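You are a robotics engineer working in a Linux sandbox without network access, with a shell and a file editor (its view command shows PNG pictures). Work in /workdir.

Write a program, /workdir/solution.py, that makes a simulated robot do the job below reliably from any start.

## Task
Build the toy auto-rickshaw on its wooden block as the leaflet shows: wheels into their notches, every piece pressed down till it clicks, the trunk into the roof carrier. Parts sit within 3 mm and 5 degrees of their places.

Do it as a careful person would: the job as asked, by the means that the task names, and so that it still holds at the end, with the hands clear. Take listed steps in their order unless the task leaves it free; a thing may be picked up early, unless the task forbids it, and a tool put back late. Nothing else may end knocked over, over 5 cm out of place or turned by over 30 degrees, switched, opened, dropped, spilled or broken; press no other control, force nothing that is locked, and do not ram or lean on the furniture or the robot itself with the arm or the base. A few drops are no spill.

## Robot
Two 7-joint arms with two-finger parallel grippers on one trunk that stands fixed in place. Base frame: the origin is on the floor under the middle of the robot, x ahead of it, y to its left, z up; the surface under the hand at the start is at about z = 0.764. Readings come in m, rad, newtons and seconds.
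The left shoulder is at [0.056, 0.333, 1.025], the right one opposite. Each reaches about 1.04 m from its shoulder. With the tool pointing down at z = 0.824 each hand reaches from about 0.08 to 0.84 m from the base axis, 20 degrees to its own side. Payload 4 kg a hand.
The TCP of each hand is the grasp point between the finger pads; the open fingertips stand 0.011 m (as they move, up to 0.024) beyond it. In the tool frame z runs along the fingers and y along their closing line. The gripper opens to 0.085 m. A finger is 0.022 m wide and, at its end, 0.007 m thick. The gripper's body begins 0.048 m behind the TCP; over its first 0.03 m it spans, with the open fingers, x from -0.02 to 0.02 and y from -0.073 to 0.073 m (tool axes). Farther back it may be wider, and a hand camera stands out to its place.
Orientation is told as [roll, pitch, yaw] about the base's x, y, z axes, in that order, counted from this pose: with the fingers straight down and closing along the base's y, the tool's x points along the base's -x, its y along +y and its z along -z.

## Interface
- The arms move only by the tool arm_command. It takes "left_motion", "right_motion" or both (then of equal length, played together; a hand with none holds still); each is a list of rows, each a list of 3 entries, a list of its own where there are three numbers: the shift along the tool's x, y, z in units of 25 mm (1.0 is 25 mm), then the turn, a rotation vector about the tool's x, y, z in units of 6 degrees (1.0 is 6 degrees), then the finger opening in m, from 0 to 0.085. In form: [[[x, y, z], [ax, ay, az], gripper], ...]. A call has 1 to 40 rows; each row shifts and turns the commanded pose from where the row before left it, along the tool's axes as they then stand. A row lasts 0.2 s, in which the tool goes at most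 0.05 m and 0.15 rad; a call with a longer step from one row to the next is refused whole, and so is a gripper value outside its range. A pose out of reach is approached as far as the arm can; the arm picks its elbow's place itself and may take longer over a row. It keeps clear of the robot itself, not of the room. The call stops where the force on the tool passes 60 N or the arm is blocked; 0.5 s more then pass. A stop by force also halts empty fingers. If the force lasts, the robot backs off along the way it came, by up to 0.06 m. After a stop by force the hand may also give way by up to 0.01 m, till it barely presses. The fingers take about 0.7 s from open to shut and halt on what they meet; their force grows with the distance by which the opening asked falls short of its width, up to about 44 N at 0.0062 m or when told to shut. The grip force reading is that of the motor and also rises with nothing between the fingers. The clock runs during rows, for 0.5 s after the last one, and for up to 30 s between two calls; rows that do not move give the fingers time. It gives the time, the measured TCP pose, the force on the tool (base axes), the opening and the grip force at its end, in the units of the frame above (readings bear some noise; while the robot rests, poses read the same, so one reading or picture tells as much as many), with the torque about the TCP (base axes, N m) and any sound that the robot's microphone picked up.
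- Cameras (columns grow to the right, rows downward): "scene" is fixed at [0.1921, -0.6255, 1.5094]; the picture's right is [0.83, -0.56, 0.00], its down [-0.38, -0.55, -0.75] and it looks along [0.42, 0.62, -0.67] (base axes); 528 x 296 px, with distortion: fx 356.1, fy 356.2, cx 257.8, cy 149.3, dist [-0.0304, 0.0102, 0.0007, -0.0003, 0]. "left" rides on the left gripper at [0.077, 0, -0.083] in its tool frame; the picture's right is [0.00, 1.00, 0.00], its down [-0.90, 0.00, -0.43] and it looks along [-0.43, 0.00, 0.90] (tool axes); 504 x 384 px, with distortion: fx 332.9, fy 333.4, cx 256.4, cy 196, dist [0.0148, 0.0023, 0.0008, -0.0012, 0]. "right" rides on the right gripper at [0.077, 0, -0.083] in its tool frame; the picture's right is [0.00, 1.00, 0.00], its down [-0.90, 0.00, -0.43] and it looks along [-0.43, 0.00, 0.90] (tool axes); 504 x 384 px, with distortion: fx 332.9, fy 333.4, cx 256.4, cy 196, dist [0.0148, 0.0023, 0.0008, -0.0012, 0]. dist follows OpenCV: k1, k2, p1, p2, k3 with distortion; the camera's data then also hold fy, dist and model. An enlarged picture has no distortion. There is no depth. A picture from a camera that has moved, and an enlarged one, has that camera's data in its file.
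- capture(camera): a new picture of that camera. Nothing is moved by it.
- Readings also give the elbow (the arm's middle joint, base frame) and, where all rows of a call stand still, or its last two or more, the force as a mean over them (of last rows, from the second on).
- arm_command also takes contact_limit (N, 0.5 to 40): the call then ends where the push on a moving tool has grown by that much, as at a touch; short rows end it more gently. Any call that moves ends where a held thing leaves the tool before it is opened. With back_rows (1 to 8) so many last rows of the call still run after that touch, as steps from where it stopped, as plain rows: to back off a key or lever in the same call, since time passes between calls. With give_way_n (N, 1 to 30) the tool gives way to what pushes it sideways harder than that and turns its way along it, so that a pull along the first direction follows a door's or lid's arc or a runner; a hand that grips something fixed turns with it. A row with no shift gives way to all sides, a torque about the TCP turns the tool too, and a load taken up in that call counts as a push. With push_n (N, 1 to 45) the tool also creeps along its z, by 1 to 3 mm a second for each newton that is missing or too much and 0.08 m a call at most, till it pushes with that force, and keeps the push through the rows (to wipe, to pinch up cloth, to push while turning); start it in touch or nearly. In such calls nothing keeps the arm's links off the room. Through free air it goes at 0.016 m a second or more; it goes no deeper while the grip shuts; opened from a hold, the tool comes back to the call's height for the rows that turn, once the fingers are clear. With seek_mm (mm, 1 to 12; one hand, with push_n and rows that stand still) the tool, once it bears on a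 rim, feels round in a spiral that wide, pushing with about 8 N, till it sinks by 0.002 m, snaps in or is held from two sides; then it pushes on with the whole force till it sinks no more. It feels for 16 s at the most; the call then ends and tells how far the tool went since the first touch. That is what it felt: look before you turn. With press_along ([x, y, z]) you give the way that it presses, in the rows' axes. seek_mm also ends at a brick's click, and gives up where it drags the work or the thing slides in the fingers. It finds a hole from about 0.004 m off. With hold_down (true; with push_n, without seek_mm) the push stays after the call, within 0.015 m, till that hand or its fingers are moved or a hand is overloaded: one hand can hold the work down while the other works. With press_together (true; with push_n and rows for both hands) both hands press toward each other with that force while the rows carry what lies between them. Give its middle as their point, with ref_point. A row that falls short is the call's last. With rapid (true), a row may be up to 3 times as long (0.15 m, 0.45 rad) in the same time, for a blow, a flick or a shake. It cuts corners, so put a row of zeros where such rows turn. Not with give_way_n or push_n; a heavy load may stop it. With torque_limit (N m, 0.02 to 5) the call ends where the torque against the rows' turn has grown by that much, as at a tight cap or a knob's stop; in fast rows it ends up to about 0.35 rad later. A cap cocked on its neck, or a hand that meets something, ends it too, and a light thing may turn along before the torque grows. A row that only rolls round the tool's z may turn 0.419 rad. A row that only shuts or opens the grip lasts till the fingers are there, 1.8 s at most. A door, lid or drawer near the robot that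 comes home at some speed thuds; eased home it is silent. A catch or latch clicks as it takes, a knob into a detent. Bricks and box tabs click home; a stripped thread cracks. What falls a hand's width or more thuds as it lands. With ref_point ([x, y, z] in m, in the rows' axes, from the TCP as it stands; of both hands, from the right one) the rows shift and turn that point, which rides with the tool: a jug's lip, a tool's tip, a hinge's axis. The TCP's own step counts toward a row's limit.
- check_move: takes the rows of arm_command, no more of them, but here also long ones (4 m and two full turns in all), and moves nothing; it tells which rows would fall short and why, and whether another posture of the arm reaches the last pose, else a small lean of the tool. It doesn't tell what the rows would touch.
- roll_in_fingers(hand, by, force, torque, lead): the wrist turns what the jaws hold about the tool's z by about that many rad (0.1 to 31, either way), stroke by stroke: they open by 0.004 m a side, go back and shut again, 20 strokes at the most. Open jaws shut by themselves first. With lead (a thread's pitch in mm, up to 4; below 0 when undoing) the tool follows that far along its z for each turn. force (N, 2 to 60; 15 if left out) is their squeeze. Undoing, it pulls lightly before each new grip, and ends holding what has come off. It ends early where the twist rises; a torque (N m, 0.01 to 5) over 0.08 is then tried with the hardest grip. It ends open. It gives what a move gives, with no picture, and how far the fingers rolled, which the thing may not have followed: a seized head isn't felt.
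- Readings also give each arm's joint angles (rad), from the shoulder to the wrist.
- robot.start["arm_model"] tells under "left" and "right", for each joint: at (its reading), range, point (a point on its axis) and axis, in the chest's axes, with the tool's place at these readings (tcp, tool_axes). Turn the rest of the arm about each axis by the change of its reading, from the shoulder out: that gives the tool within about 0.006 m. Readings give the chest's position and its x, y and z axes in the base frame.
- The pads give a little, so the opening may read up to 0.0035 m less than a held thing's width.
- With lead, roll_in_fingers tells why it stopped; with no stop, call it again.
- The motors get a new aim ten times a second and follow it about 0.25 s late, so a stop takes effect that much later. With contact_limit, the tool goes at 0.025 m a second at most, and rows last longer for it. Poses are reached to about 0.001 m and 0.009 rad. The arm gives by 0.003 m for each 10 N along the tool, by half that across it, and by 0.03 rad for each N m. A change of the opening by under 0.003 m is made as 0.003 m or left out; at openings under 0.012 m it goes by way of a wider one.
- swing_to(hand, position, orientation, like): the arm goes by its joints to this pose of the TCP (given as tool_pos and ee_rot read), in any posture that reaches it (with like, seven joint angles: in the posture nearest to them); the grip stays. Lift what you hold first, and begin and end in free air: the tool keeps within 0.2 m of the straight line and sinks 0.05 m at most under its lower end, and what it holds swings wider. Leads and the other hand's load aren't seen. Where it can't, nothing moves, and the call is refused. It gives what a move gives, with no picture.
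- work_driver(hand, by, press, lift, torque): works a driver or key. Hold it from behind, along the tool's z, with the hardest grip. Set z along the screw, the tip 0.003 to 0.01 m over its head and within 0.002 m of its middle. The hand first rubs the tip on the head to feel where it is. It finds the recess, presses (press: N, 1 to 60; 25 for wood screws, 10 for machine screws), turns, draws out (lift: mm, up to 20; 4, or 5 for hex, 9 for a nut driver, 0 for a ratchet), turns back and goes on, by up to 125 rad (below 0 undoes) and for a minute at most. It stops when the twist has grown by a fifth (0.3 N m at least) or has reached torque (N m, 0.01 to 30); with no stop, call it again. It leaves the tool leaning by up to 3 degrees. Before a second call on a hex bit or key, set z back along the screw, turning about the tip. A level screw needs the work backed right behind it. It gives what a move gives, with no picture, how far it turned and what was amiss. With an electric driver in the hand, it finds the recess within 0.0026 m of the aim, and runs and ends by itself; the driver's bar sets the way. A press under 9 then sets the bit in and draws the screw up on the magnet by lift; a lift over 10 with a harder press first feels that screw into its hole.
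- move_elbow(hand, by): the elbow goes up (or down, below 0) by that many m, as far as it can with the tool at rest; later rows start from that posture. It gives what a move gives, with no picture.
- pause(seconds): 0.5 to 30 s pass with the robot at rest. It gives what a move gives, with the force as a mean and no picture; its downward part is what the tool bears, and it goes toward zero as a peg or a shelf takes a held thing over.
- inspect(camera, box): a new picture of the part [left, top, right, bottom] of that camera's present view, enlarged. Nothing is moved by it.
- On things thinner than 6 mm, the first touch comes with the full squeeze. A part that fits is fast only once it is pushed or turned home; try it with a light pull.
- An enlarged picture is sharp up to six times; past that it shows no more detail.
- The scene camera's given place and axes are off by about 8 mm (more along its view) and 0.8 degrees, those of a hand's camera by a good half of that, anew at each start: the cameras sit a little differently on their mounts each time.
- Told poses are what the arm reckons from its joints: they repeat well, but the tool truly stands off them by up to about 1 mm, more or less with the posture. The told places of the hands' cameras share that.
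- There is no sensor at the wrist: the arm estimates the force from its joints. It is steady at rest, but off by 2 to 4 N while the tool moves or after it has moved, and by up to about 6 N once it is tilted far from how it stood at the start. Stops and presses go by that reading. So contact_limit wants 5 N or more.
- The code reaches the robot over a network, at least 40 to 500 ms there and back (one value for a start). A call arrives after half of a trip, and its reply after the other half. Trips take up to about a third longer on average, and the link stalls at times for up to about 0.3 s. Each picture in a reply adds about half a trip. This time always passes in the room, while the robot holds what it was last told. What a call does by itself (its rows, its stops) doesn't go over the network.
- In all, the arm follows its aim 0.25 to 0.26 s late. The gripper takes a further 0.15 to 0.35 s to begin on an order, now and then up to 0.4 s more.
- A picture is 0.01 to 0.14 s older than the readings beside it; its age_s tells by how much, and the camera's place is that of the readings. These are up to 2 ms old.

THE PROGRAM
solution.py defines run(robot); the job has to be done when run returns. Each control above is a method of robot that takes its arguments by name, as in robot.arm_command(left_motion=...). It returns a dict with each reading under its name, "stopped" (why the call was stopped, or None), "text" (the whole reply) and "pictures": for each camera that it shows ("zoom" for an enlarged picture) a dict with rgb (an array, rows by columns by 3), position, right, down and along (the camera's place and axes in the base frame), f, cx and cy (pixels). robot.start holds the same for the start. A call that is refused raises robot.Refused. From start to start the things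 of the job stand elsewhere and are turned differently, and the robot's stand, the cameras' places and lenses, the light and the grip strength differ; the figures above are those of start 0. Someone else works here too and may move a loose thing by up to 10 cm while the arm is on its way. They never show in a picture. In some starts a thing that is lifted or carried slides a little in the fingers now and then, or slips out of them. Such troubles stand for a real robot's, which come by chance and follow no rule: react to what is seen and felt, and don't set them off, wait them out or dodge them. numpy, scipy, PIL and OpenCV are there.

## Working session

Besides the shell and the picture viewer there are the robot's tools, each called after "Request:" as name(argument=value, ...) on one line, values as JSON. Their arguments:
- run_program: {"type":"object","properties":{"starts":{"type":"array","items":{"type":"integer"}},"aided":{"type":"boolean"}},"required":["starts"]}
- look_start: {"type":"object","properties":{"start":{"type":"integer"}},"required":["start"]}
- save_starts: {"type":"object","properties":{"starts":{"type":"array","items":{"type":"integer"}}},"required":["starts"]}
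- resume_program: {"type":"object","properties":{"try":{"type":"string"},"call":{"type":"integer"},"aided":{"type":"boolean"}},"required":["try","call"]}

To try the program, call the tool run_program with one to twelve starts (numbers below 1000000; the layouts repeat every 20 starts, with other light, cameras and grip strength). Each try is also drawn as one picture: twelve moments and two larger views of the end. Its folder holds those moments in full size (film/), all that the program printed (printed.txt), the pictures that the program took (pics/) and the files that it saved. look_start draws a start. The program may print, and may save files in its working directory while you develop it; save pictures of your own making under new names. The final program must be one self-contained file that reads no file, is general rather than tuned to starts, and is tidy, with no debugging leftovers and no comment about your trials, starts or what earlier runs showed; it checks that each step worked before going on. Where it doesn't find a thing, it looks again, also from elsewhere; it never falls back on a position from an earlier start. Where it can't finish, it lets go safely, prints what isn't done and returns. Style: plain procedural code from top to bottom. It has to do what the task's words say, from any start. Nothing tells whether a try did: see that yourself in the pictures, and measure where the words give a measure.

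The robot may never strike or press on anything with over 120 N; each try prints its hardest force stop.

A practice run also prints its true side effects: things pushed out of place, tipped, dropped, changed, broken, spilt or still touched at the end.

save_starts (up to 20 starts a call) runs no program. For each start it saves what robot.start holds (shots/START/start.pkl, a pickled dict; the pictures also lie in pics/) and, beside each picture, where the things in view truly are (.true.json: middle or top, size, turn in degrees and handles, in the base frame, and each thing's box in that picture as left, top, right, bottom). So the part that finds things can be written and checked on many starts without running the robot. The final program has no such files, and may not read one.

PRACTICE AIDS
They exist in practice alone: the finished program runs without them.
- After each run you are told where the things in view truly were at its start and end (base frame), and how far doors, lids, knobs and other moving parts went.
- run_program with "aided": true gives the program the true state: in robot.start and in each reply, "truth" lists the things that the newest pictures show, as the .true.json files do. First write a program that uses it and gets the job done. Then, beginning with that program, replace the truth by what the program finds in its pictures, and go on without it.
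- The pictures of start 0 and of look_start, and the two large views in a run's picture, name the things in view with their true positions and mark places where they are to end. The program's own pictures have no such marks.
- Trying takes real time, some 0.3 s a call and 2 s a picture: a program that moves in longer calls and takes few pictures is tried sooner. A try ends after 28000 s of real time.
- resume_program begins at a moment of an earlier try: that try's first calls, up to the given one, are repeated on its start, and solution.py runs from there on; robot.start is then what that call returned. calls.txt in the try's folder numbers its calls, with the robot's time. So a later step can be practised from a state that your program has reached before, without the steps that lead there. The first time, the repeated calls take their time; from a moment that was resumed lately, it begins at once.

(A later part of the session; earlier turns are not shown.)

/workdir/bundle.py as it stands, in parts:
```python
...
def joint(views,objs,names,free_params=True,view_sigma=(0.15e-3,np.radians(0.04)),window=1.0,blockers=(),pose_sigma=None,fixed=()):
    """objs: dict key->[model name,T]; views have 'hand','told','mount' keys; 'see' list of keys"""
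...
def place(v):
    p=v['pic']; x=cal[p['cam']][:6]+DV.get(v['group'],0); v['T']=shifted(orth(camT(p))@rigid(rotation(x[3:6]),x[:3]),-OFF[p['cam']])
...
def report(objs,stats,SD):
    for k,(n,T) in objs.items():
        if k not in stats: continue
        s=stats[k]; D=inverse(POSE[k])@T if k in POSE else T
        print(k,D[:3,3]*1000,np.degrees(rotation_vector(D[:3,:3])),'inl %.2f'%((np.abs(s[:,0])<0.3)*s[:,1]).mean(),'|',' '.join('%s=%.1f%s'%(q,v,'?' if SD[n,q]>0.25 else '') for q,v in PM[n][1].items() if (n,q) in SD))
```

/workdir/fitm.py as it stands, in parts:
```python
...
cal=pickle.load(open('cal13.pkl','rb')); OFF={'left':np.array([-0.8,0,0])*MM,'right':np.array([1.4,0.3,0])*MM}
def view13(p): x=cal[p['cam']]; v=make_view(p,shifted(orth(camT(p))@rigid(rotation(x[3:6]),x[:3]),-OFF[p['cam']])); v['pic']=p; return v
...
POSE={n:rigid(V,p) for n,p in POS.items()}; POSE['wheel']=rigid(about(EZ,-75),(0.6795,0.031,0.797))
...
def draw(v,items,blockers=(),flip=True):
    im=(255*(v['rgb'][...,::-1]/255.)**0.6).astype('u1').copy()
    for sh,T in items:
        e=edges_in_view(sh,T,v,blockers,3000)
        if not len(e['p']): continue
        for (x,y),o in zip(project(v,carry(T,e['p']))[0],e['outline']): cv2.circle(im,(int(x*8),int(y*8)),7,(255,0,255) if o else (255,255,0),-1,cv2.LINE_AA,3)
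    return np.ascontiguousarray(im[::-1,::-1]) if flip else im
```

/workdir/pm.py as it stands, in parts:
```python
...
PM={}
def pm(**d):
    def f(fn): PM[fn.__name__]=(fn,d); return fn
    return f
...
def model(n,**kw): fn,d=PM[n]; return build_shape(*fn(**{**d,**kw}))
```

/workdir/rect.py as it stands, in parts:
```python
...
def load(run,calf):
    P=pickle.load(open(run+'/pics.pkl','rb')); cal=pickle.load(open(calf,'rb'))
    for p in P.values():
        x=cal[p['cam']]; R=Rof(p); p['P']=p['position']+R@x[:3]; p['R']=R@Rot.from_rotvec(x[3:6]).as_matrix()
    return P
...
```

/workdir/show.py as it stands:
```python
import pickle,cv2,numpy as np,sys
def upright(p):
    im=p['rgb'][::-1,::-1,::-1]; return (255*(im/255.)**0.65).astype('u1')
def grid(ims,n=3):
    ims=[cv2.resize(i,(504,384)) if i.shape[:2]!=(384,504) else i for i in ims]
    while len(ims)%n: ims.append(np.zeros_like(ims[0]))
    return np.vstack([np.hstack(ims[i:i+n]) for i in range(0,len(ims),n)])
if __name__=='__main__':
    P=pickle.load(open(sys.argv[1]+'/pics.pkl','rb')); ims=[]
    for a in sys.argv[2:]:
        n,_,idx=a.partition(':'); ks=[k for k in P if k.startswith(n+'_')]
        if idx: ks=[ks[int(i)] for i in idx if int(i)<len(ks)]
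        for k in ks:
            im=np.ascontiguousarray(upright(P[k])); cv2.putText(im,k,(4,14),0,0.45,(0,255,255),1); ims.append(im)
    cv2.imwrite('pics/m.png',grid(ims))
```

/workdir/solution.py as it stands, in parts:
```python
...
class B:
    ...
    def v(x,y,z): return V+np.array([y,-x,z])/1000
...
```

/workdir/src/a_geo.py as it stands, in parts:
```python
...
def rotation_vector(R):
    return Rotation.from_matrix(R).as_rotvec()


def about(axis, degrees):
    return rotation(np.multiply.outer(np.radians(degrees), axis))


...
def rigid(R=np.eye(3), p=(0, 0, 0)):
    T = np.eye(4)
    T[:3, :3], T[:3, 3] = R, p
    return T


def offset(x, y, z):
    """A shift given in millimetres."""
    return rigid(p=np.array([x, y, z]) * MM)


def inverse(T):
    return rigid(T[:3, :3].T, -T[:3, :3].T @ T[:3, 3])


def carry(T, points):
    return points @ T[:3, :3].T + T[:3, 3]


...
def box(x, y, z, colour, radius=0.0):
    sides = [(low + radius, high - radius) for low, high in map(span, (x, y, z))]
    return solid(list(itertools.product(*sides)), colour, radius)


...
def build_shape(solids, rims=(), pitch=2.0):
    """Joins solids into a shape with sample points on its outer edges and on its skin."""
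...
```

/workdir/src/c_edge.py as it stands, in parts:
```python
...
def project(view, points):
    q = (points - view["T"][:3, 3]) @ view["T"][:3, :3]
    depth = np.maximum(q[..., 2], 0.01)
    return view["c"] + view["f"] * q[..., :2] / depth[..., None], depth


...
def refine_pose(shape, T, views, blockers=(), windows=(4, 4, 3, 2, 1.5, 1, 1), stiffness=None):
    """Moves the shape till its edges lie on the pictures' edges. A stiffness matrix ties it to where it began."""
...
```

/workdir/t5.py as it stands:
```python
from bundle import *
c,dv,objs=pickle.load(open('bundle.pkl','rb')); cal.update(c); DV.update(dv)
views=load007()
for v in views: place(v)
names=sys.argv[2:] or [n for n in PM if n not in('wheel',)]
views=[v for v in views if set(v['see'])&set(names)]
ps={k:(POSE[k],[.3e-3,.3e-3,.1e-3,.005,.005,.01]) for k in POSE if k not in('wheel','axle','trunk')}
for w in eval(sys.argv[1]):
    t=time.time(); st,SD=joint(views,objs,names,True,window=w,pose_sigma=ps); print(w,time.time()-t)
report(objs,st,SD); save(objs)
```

View /workdir/pics/m.png

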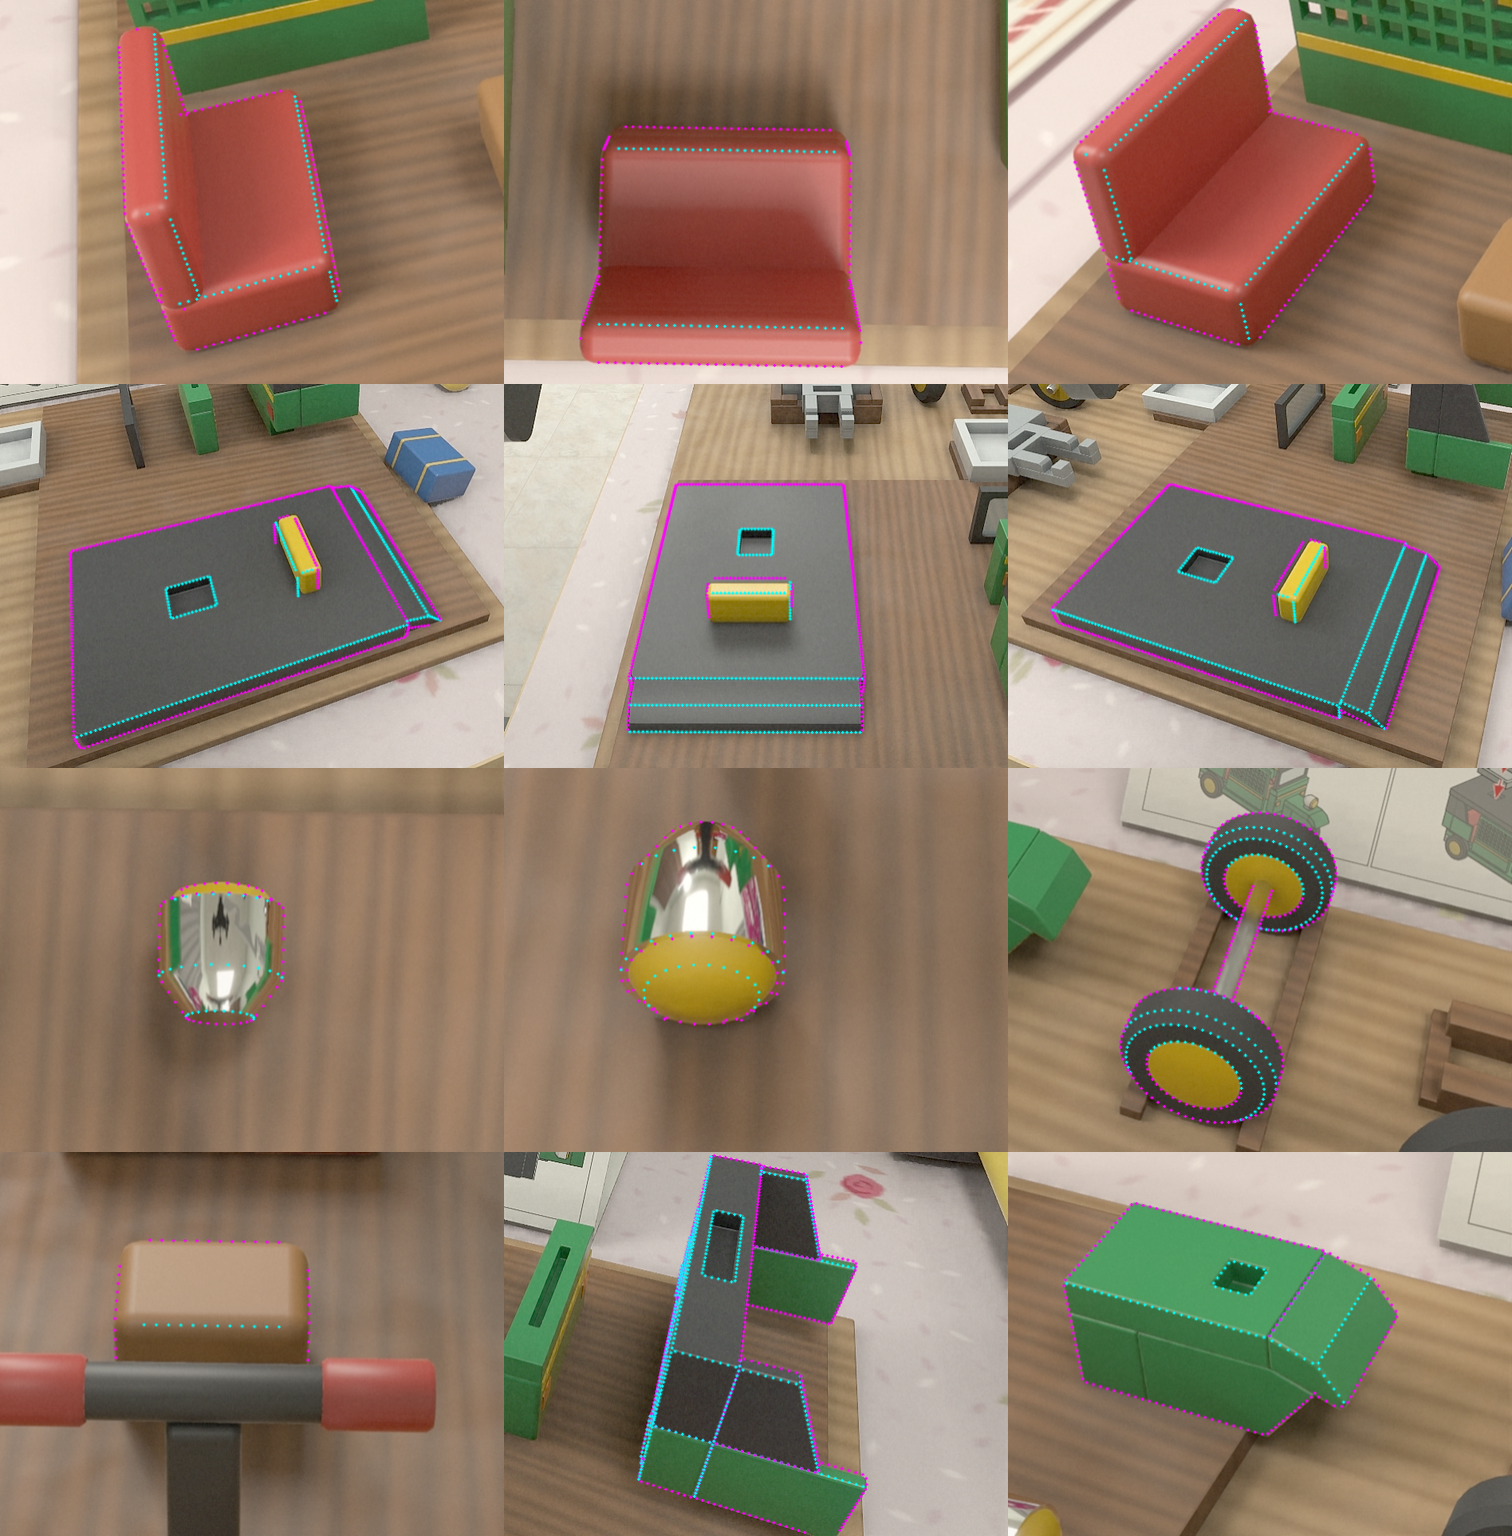

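```bash
cd /workdir && python - <<'EOF'
import json
p=json.load(open('params.json')); p['canopy'].update(s0=106.5,s1=115.5,sr=2); json.dump(p,open('params.json','w'))
EOF
python t5.py "(2,1.5,1,1)" canopy shell | tail -2
cat > ortho.py <<'EOF'
from bundle import *
def undist(p):
    K=np.array([[p['f'],0,p['cx']],[0,p.get('fy',p['f']),p['cy']],[0,0,1]]); K2=K.copy(); K2[1,1]=p['f']
    return {**p,'rgb':cv2.undistort(p['rgb'],K,np.array(p['dist']),None,K2)} if 'dist' in p else p
def rect(v,T,ra,rb,s=3,grid=10,gam=0.65,lab=20):
    A,B=np.meshgrid(np.arange(ra[0],ra[1],1/s),np.arange(rb[1],rb[0],-1/s))
    px,_=project(v,carry(T,np.stack([A,B,0*A],-1)*MM))
    im=cv2.remap(v['rgb'],px.astype('f4'),None,cv2.INTER_CUBIC)[...,::-1]; im=(255*(im/255.)**gam).astype('u1').copy(); o2=im.copy()
    for t in range(-(-ra[0]//grid)*grid,ra[1],grid): x=int((t-ra[0])*s); cv2.line(o2,(x,0),(x,9999),(255,0,0),1)
    for t in range(-(-rb[0]//grid)*grid,rb[1],grid): y=int((rb[1]-t)*s); cv2.line(o2,(0,y),(9999,y),(255,0,0),1)
    im=cv2.addWeighted(im,.8,o2,.2,0)
    for t in range(-(-ra[0]//lab)*lab,ra[1],lab): cv2.putText(im,str(t),(int((t-ra[0])*s)-10,10),0,0.35,(0,0,255),1)
    for t in range(-(-rb[0]//lab)*lab,rb[1],lab): cv2.putText(im,str(t),(0,int((rb[1]-t)*s)+4),0,0.35,(0,0,255),1)
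    return im
def stack(rows):
    R=[]
    for r in rows:
        h=max(i.shape[0] for i in r); R.append(np.hstack([np.pad(i,((0,h-i.shape[0]),(0,4),(0,0))) for i in r]))
    w=max(i.shape[1] for i in R); return np.vstack([np.pad(i,((0,4),(0,w-i.shape[1]),(0,0))) for i in R])
EOF
cat > t6.py <<'EOF'
from ortho import *
c,dv,objs=pickle.load(open('bundle.pkl','rb')); cal.update(c)
P=pickle.load(open('runs/007_start13/pics.pkl','rb'))
T=POSE['frame']@offset(0,0,-25)
vs={k:view13(undist(p)) for k,p in P.items() if k.startswith('cap')}
r=lambda k,ra,rb:rect(vs['cap_'+k],T,ra,rb,s=2.2,grid=20,lab=40)
cv2.imwrite('pics/m.png',stack([[r('Lfloor_20_150',(-460,-60),(-140,100)),r('Rcanopy_20_-150',(60,460),(-140,100))],[r('Llamp_20_150',(-460,-60),(20,260)),r('Rcarrier_20_-150',(60,460),(20,260))],[r('Lmud_20_150',(-300,100),(20,260)),r('Rframe_20_-150',(-200,200),(-140,200))]]))
EOF
python t6.py
```

```text
shell [-0.19  0.15  0.04] [ 0.09 -0.14  0.01] inl 0.71 | x0=-10.1 x1=9.8 wl=73.2? z0=17.0 z1=50.9 h=89.3 w=109.7 t=4.3 gx=56.3 bx=42.3 tx=26.8 th=88.8 s1=10.6 s2=36.9? wi=60.5? w0=60.2 w1=80.1 y0=41.8 y1=46.9? yw=106.3? r0=35.9? r1=50.2? r2=24.2? r3=31.9? ww=109.3
canopy [-0.02  0.19  0.03] [ 0.08 -0.1  -0.01] inl 0.67 | x0=-13.7? x1=153.0 w=114.0 t=11.6 vw=109.5 a=166.6? az=8.9? b=175.3 bz=0.4 c=173.9? cz=-2.3? vz=4.6? s0=106.1? s1=115.5? sw=43.7? sh=32.5? sr=2.6? m=48.4 r=0.4
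```

View /workdir/pics/m.png

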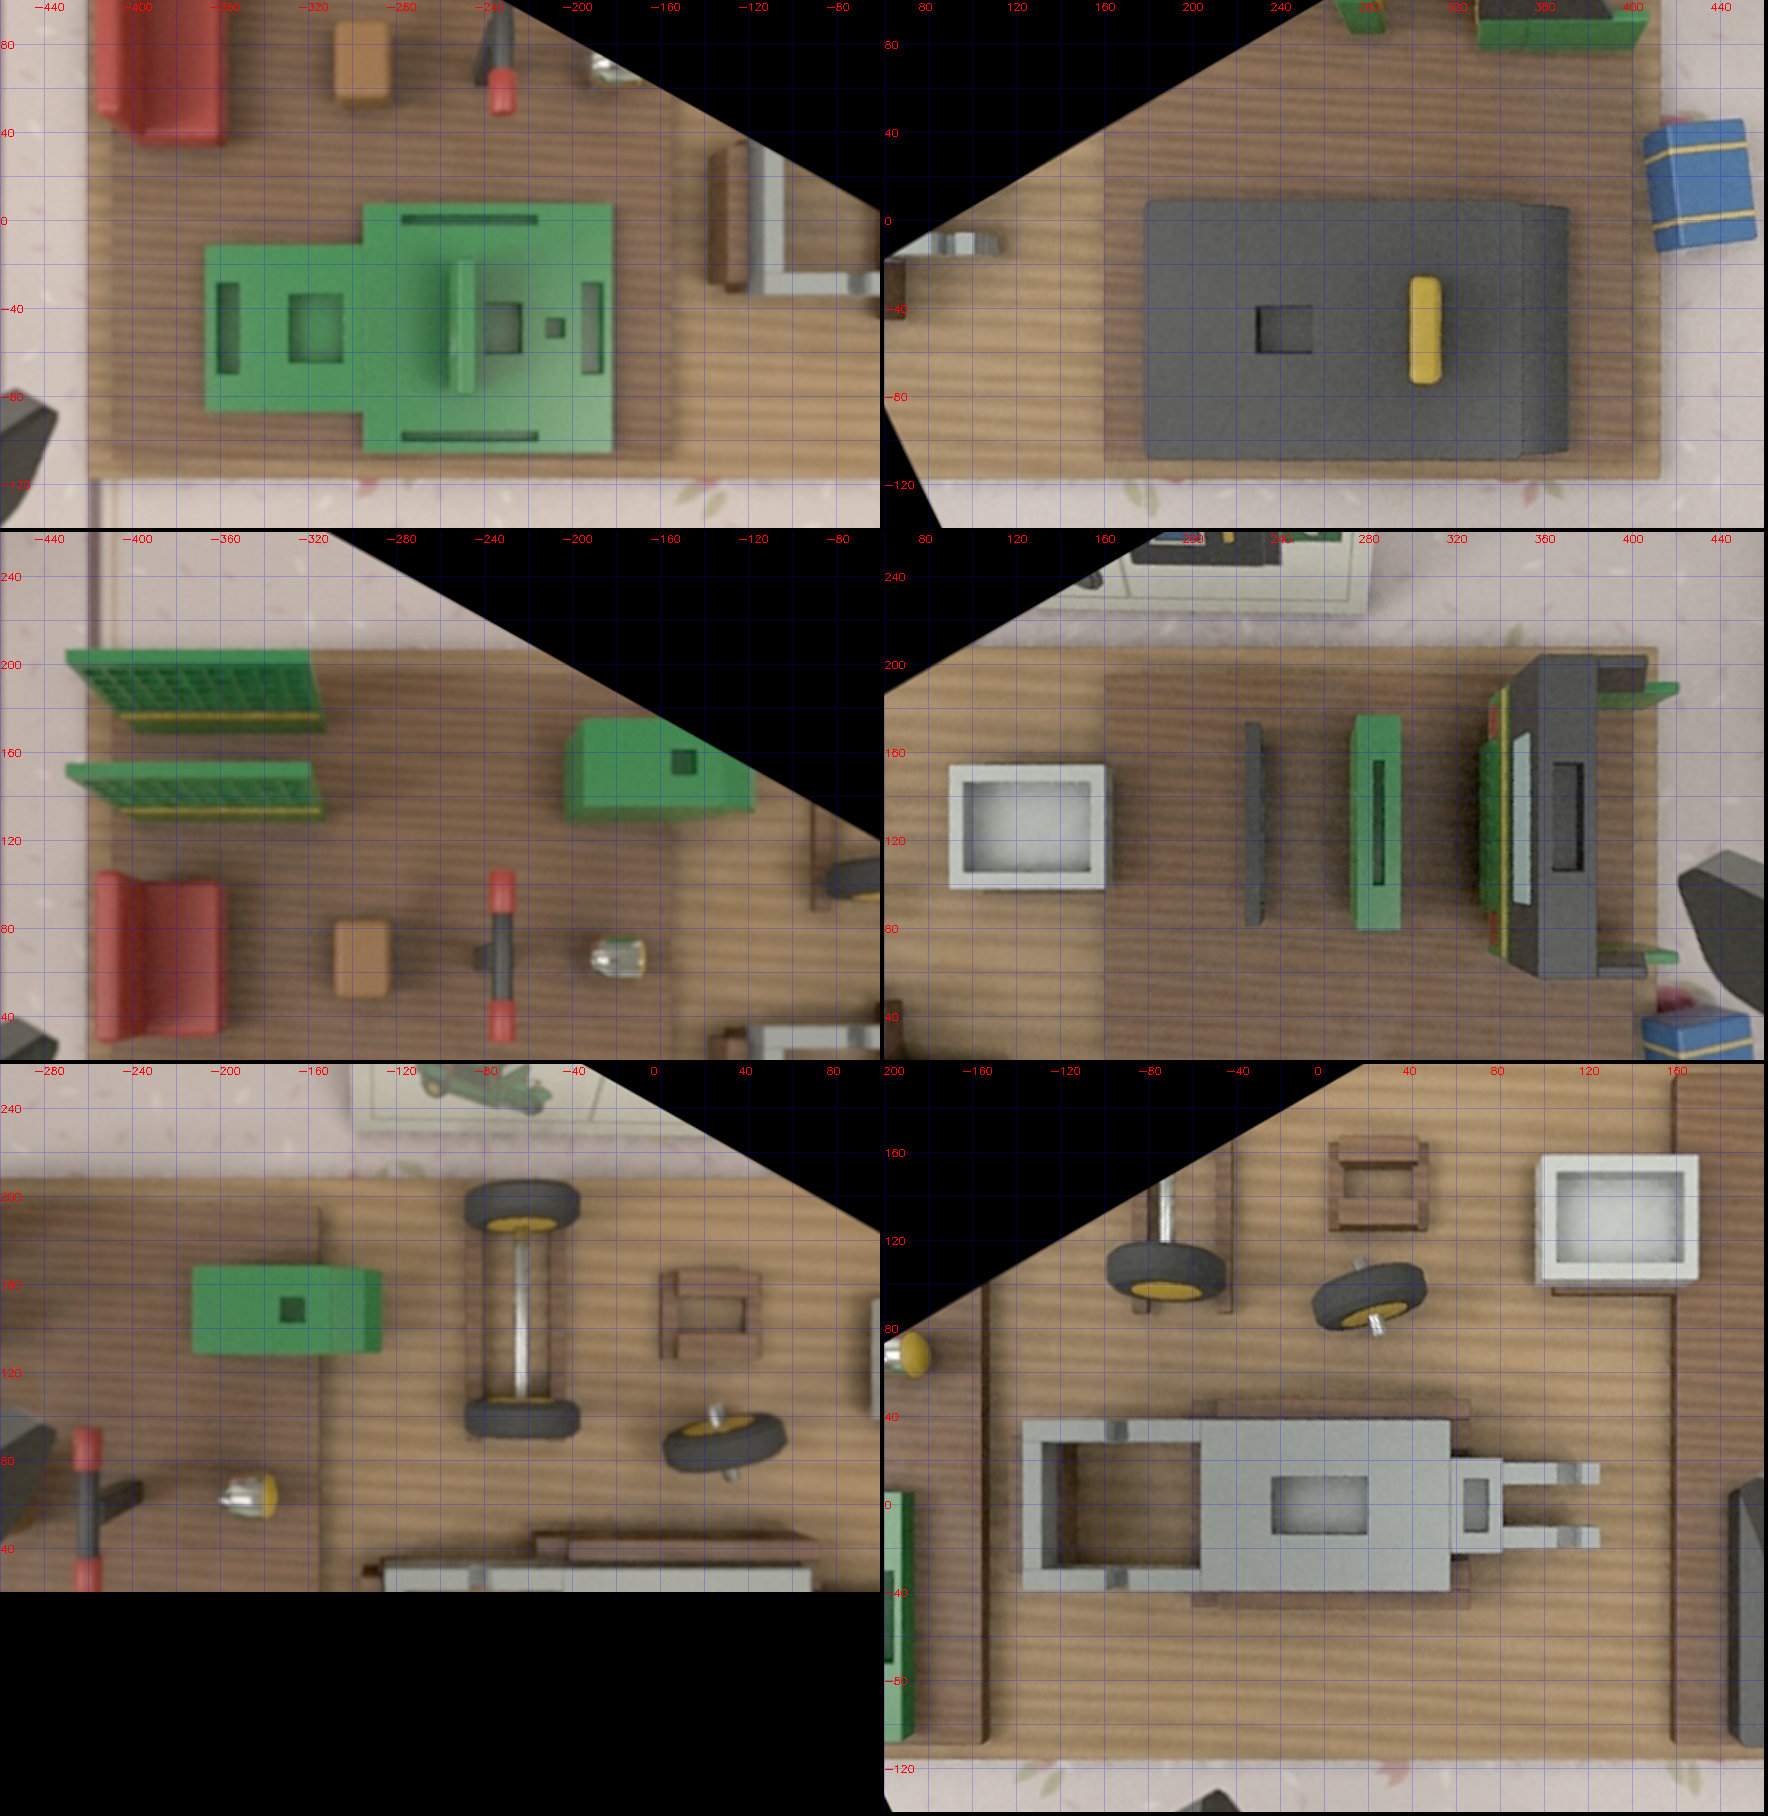

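```bash
cd /workdir && python show.py runs/007_start13 frame:03 cradle:03 frameF:02 && cp pics/m.png pics/m1.png && python show.py runs/009_start13 grip
```

```text
(no output)
```

View /workdir/pics/m1.png

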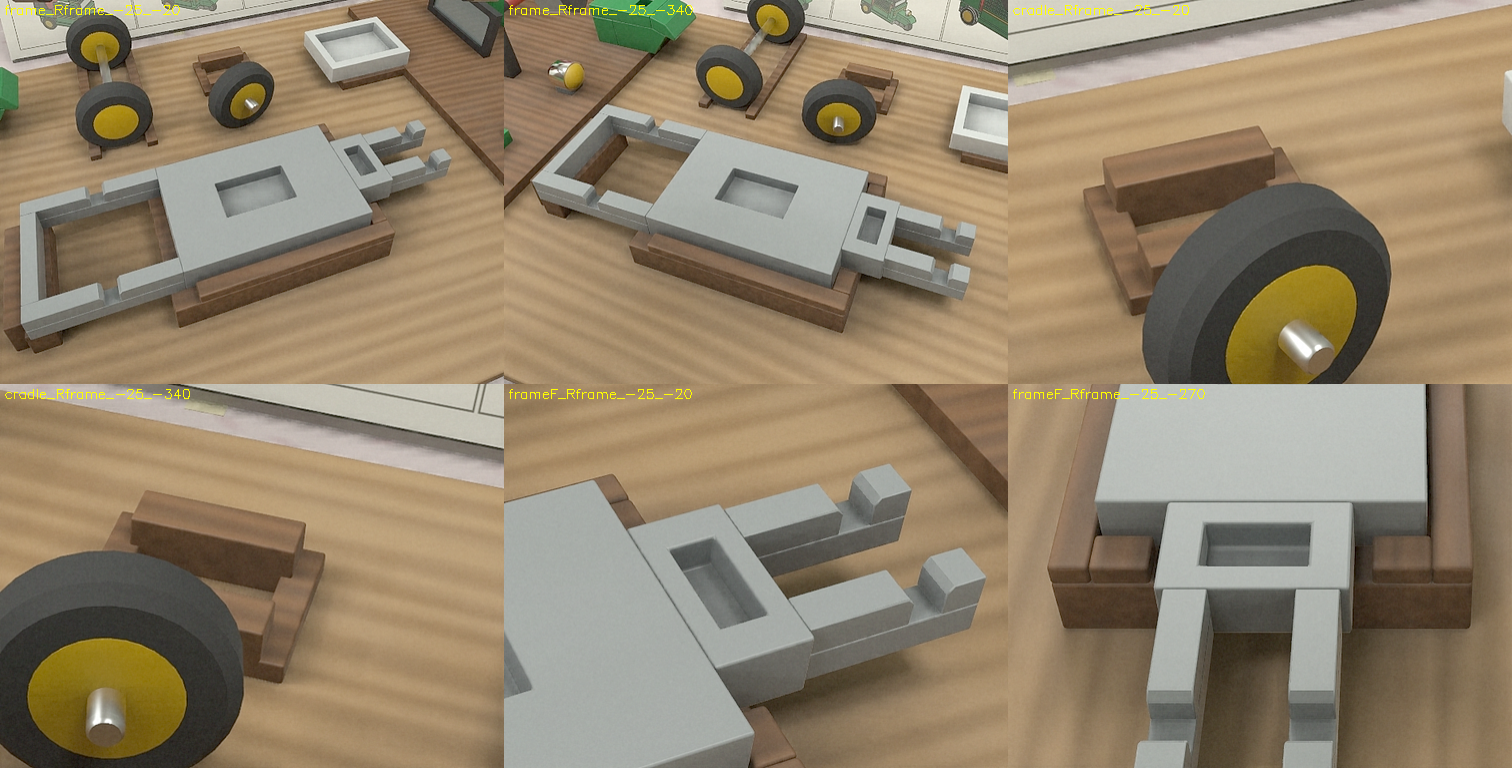

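View /workdir/pics/m.png

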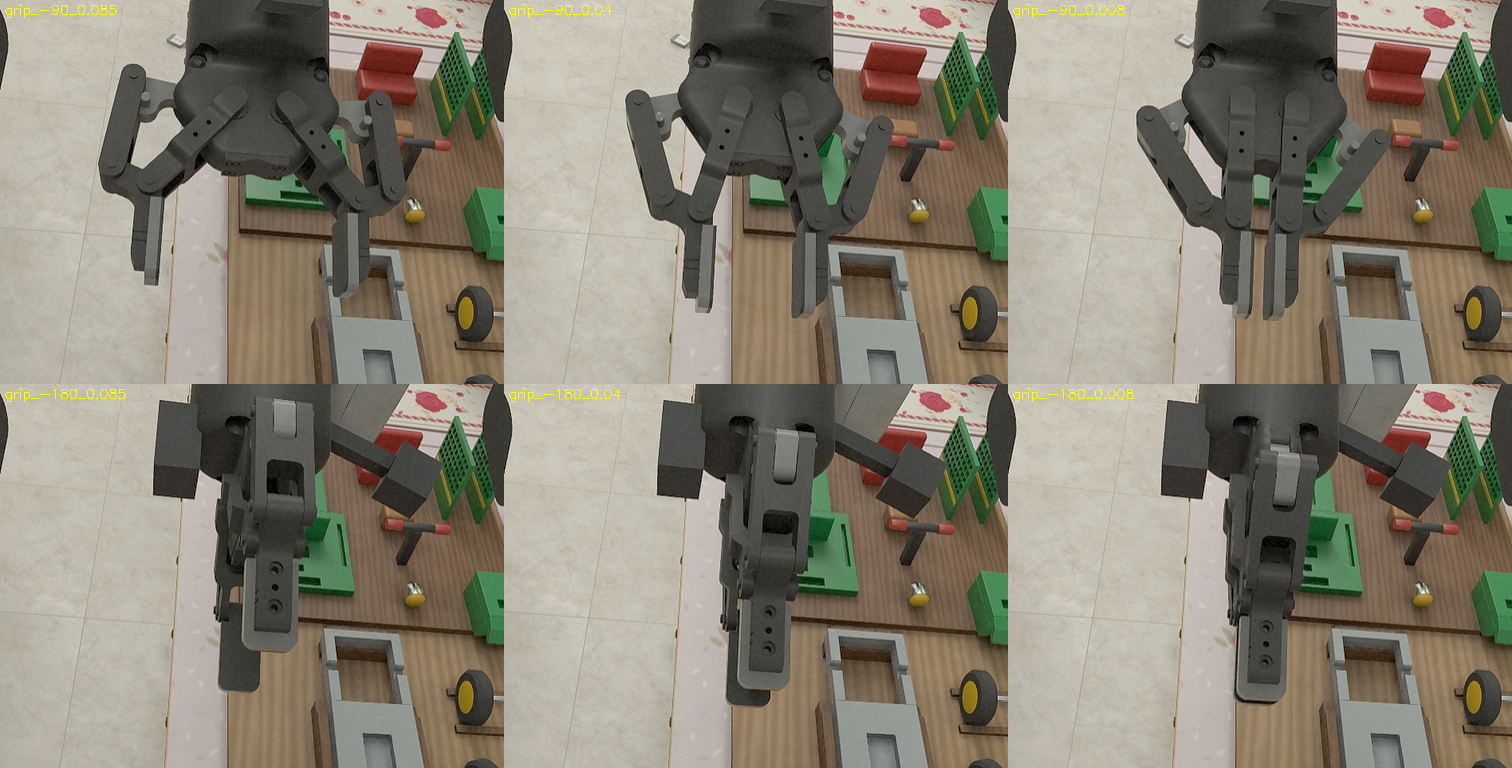

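```bash
cd /workdir && cat > t7.py <<'EOF'
from ortho import *
c,dv,objs=pickle.load(open('bundle.pkl','rb')); cal.update(c)
P=pickle.load(open('runs/009_start13/pics.pkl','rb'))
R0=np.diag([-1.,1,-1])
def tool(r,h): return rigid(Rotation.from_euler('xyz',r[h+'_ee_rot']).as_matrix()@R0,r[h+'_tool_pos'])
ims=[]
for k in ('grip_-90_0.085','grip_-90_0.008'):
    v=view13(P[k]); T=tool(P[k]['reading'],'left'); eye=carry(inverse(T),v['T'][:3,3]); print(eye)
    ims.append(rect(v,T@offset(np.sign(eye[0])*11,0,0)@rigid(np.array([EY,-EZ,np.cross(EY,-EZ)]).T),(-85,85),(-35,150),s=4,gam=.45))
im2=[]
for k,y in (('grip_-180_0.008',0),('grip_-180_0.008',15)):
    v=view13(P[k]); T=tool(P[k]['reading'],'left'); eye=carry(inverse(T),v['T'][:3,3]); print(eye)
    im2.append(rect(v,T@offset(0,np.sign(eye[1])*y,0)@rigid(np.array([EX,-EZ,np.cross(EX,-EZ)]).T),(-70,110),(-35,150),s=4,gam=.45))
cv2.imwrite('pics/m.png',stack([ims,im2]))
EOF
python t7.py
```

```text
[0.3  0.04 0.08]
[0.3  0.04 0.08]
[-0.04  0.3   0.08]
[-0.04  0.3   0.08]
```

View /workdir/pics/m.png

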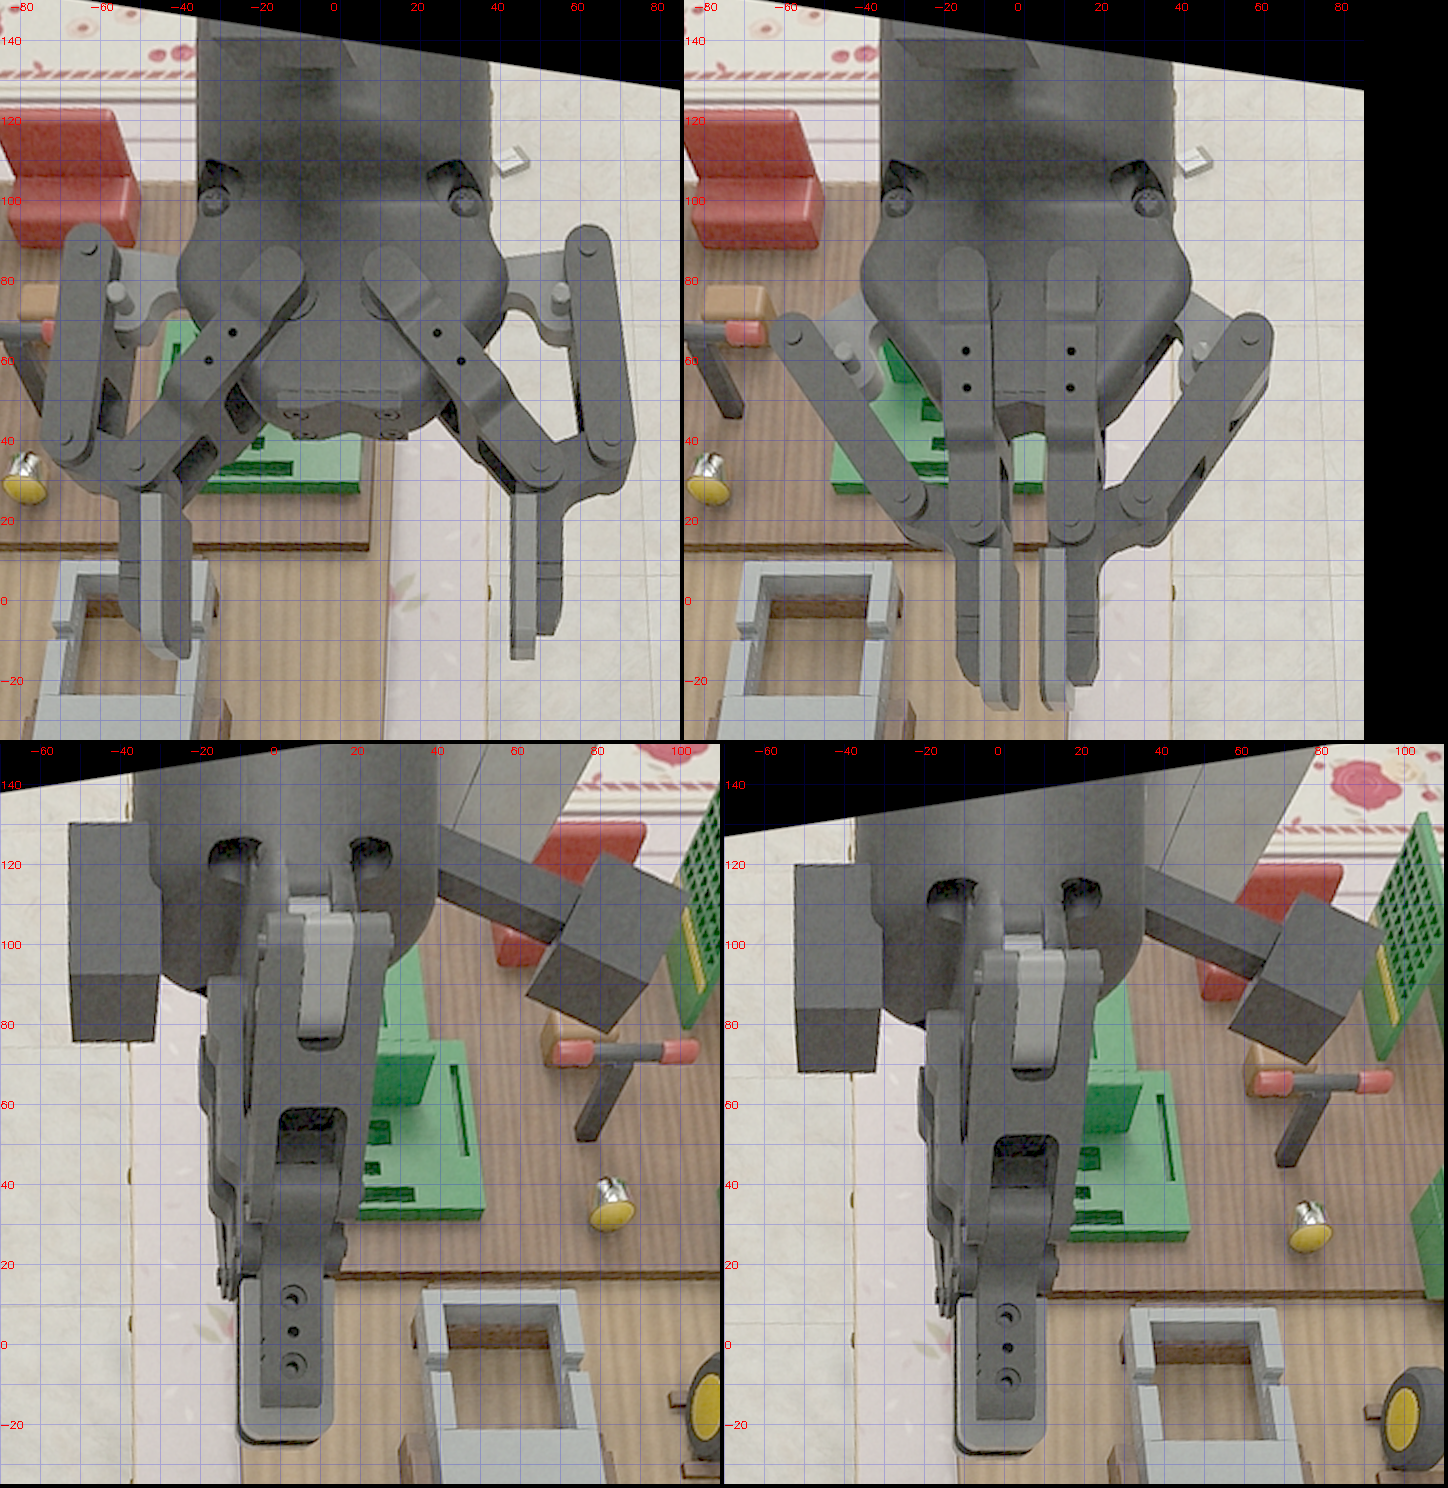

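```bash
cd /workdir && cat >> pm.py <<'EOF'
@pm(x0=-423,x1=416,y0=-120,y1=212,zb=-33,zt=-25,a0=-410,a1=-155,b0=160,b1=400,t0=-108,t1=198,c0=100,cy0=95,cy1=155,r0=-84,r1=-78,r2=-50,r3=-44,ry0=90,ry1=200,rz=-29,k0=12,k1=58,ky0=125,ky1=168,kw=8,m0=16,m1=54,mi0=137,mi1=154,mz=-21,bx0=-58,bx1=62,by=43,bz=-16,fi=36.6,fz=-10,fx0=-50,e0=-133,e1=-125.6,ey=30,g0=-125,g1=-113,gy=36,ff=55.6,fy=22)
def board(x0,x1,y0,y1,zb,zt,a0,a1,b0,b1,t0,t1,c0,cy0,cy1,r0,r1,r2,r3,ry0,ry1,rz,k0,k1,ky0,ky1,kw,m0,m1,mi0,mi1,mz,bx0,bx1,by,bz,fi,fz,fx0,e0,e1,ey,g0,g1,gy,ff,fy):
    S=[box((x0,x1),(y0,y1),(-41,zb),'wood')]
    B=[((a0,a1),(t0,t1),zt),((b0,b1),(t0,t1),zt),((c0,b0),(cy0,cy1),zt),((r0,r1),(ry0,ry1),rz),((r2,r3),(ry0,ry1),rz),((k0,k0+kw),(ky0,ky1),rz),((k1-kw,k1),(ky0,ky1),rz),((m0,m1),(ky0+3,mi0),mz),((m0,m1),(mi1,ky1-3),mz),((bx0,bx1),2*by,bz),((fx0,bx1),(fi,by),fz),((fx0,bx1),(-fi,-by),fz),((e0,e1),2*ey,fz),((g0,g1),2*gy,bz),((ff,bx1),(fy,fi),fz),((ff,bx1),(-fy,-fi),fz)]
    return S+[box(x,y,(zb,z),'tan') for x,y,z in B],[]
EOF
cat > t8.py <<'EOF'
from ortho import *
c,dv,objs=pickle.load(open('bundle.pkl','rb')); cal.update(c); DV.update(dv)
P=pickle.load(open('runs/007_start13/pics.pkl','rb')); views=[]
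POSE['board']=POSE['frame']; objs['board']=['board',POSE['frame'].copy()]
for k,p in P.items():
    n,g=k.split('_',1)
    if n in('cap','frame','cradle','axle','carrier','frameF','frameR'):
        v=view13(undist(p)); v.update(hand=p['cam'],group=g,see=['board'],near=list(objs),name=k); place(v); views.append(v)
import pm as _pm, bundle
_m=_pm.model
bundle.model=lambda n,**kw: build_shape(*PM[n][0](**{**PM[n][1],**kw}),pitch=4) if n=='board' else _m(n,**kw)
for w in eval(sys.argv[1]):
    t=time.time(); st,SD=joint(views,objs,['board'],True,window=w,pose_sigma={'board':(POSE['frame'],[1e-5]*6)},view_sigma=(1e-5,1e-5),fixed=[('board','zb'),('board','zt')]); print(w,time.time()-t)
if eval(sys.argv[1]): report({'board':objs['board']},st,SD); json.dump({n:PM[n][1] for n in PM},open('params.json','w'))
M={n:model(n) for n in PM}; bl=[(M[objs[m][0]],objs[m][1]) for m in objs if m!='board']; vs={v['name']:v for v in views}
cv2.imwrite('pics/m.png',grid([draw(vs[k],[(M['board'],POSE['frame'])],bl) for k in ('frame_Rframe_-25_-20','frame_Rframe_-25_-340','cradle_Rframe_20_-150','frameR_Rframe_-25_-20','carrier_Rcarrier_-25_-20','axle_Lmud_-25_20')]))
EOF
python t8.py "(4,4,3,3,2,2,1.5)"
```

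```text
4 18.486433029174805
4 17.212891340255737
3 19.11246085166931
3 15.728429555892944
2 15.172560930252075
2 16.393498420715332
1.5 19.553802728652954
board [-0.  0.  0.] [ 0. -0.  0.] inl 0.32 | x0=-424.1 x1=414.9 y0=-119.0 y1=209.7 a0=-409.9 a1=-155.1 b0=160.3 b1=400.3 t0=-109.4 t1=196.9 c0=101.0 cy0=96.2 cy1=154.0 r0=-83.6 r1=-80.2 r2=-49.2 r3=-42.3 ry0=88.8? ry1=200.3? rz=-28.0 k0=11.6 k1=57.0? ky0=124.6 ky1=168.3 kw=8.2? m0=15.7? m1=53.6? mi0=136.5 mi1=154.0 mz=-20.6 bx0=-57.7 bx1=62.3 by=43.5 bz=-16.8 fi=36.3 fz=-10.8 fx0=-49.8? e0=-135.3 e1=-125.4 ey=29.6 g0=-125.4 g1=-114.5 gy=34.7 ff=56.1 fy=21.3?
```

View /workdir/pics/m.png

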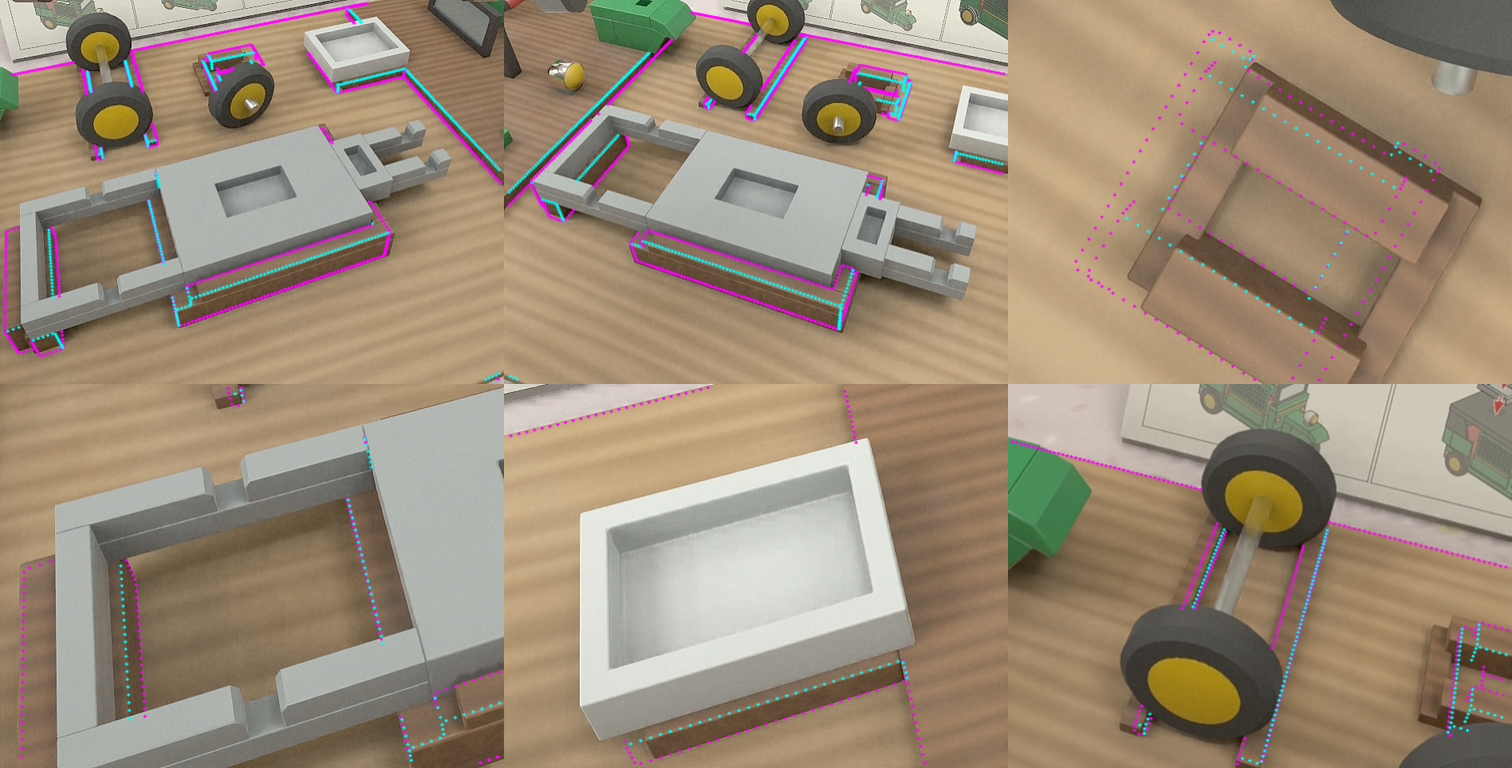

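```bash
cd /workdir && python - <<'EOF'
import json
p=json.load(open('params.json')); p['board'].update(k0=3,k1=48,kw=7,m0=8,m1=43,r0=-88.5,r1=-82.5,r2=-49,r3=-43,c0=105,cy0=97,cy1=153); json.dump(p,open('params.json','w'))
EOF
python t8.py "(3,2,1.5)" | tail -1
cat > t9.py <<'EOF'
from ortho import *
c,dv,objs=pickle.load(open('bundle.pkl','rb')); cal.update(c)
P=pickle.load(open('runs/009_start13/pics.pkl','rb'))
R0=np.diag([-1.,1,-1])
def tool(r,h): return rigid(Rotation.from_euler('xyz',r[h+'_ee_rot']).as_matrix()@R0,r[h+'_tool_pos'])
ims=[]
for n,p,yaw in [('floor',(0.54,0.308,0.826),180),('lamp',(0.655,0.239,0.810),90),('bar',(0.655,0.295,0.839),180),('dseat',(0.655,0.35,0.809),90),('pseat',(0.655,0.448,0.839),180)]:
    G=inverse(rigid(about(EZ,yaw)@R0,p))@POSE[n]; M=model(n); vs=[]
    for k in P:
        if k.startswith(n+'_'):
            v=view13(P[k]); v['T']=inverse(tool(P[k]['reading'],'left'))@v['T']; vs.append(v)
    T=refine_pose(M,G,vs); D=inverse(G)@T; print(n,D[:3,3]*1000,np.degrees(rotation_vector(D[:3,:3])))
    ims+=[draw(v,[(M,refine_pose(M,T,[v],windows=(1.5,1,1)))]) for v in (vs[0],vs[-1])]
cv2.imwrite('pics/m.png',grid(ims,4))
EOF
python t9.py
```

```text
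board [0. 0. 0.] [ 0. -0.  0.] inl 0.33 | x0=-424.1 x1=414.9 y0=-119.0 y1=209.7 a0=-409.9 a1=-155.1 b0=160.3 b1=400.3 t0=-109.4 t1=196.4 c0=105.0? cy0=96.9 cy1=153.3 r0=-88.0 r1=-81.3 r2=-49.1 r3=-42.4 ry0=88.2? ry1=200.6? rz=-27.9 k0=2.5 k1=48.0 ky0=124.5 ky1=168.3 kw=7.1 m0=7.5 m1=42.9 mi0=136.6 mi1=154.0 mz=-20.7 bx0=-57.7 bx1=62.2 by=43.8 bz=-16.9 fi=36.3 fz=-10.9 fx0=-49.7? e0=-135.6 e1=-125.5 ey=29.6 g0=-125.4 g1=-114.5 gy=34.3 ff=56.1 fy=20.9?
floor [-0.27  1.05 -0.96] [ 0.04 -0.08 -0.13]
lamp [ 0.94  0.24 -1.67] [ 0.51  0.13 -0.89]
bar [-0.13  0.2  -1.74] [-0.16 -0.23 -0.31]
dseat [-0.35  0.28 -1.79] [-0.94  0.34 -0.03]
pseat [-0.69 -1.15 -1.81] [-0.41  0.03  0.11]
```

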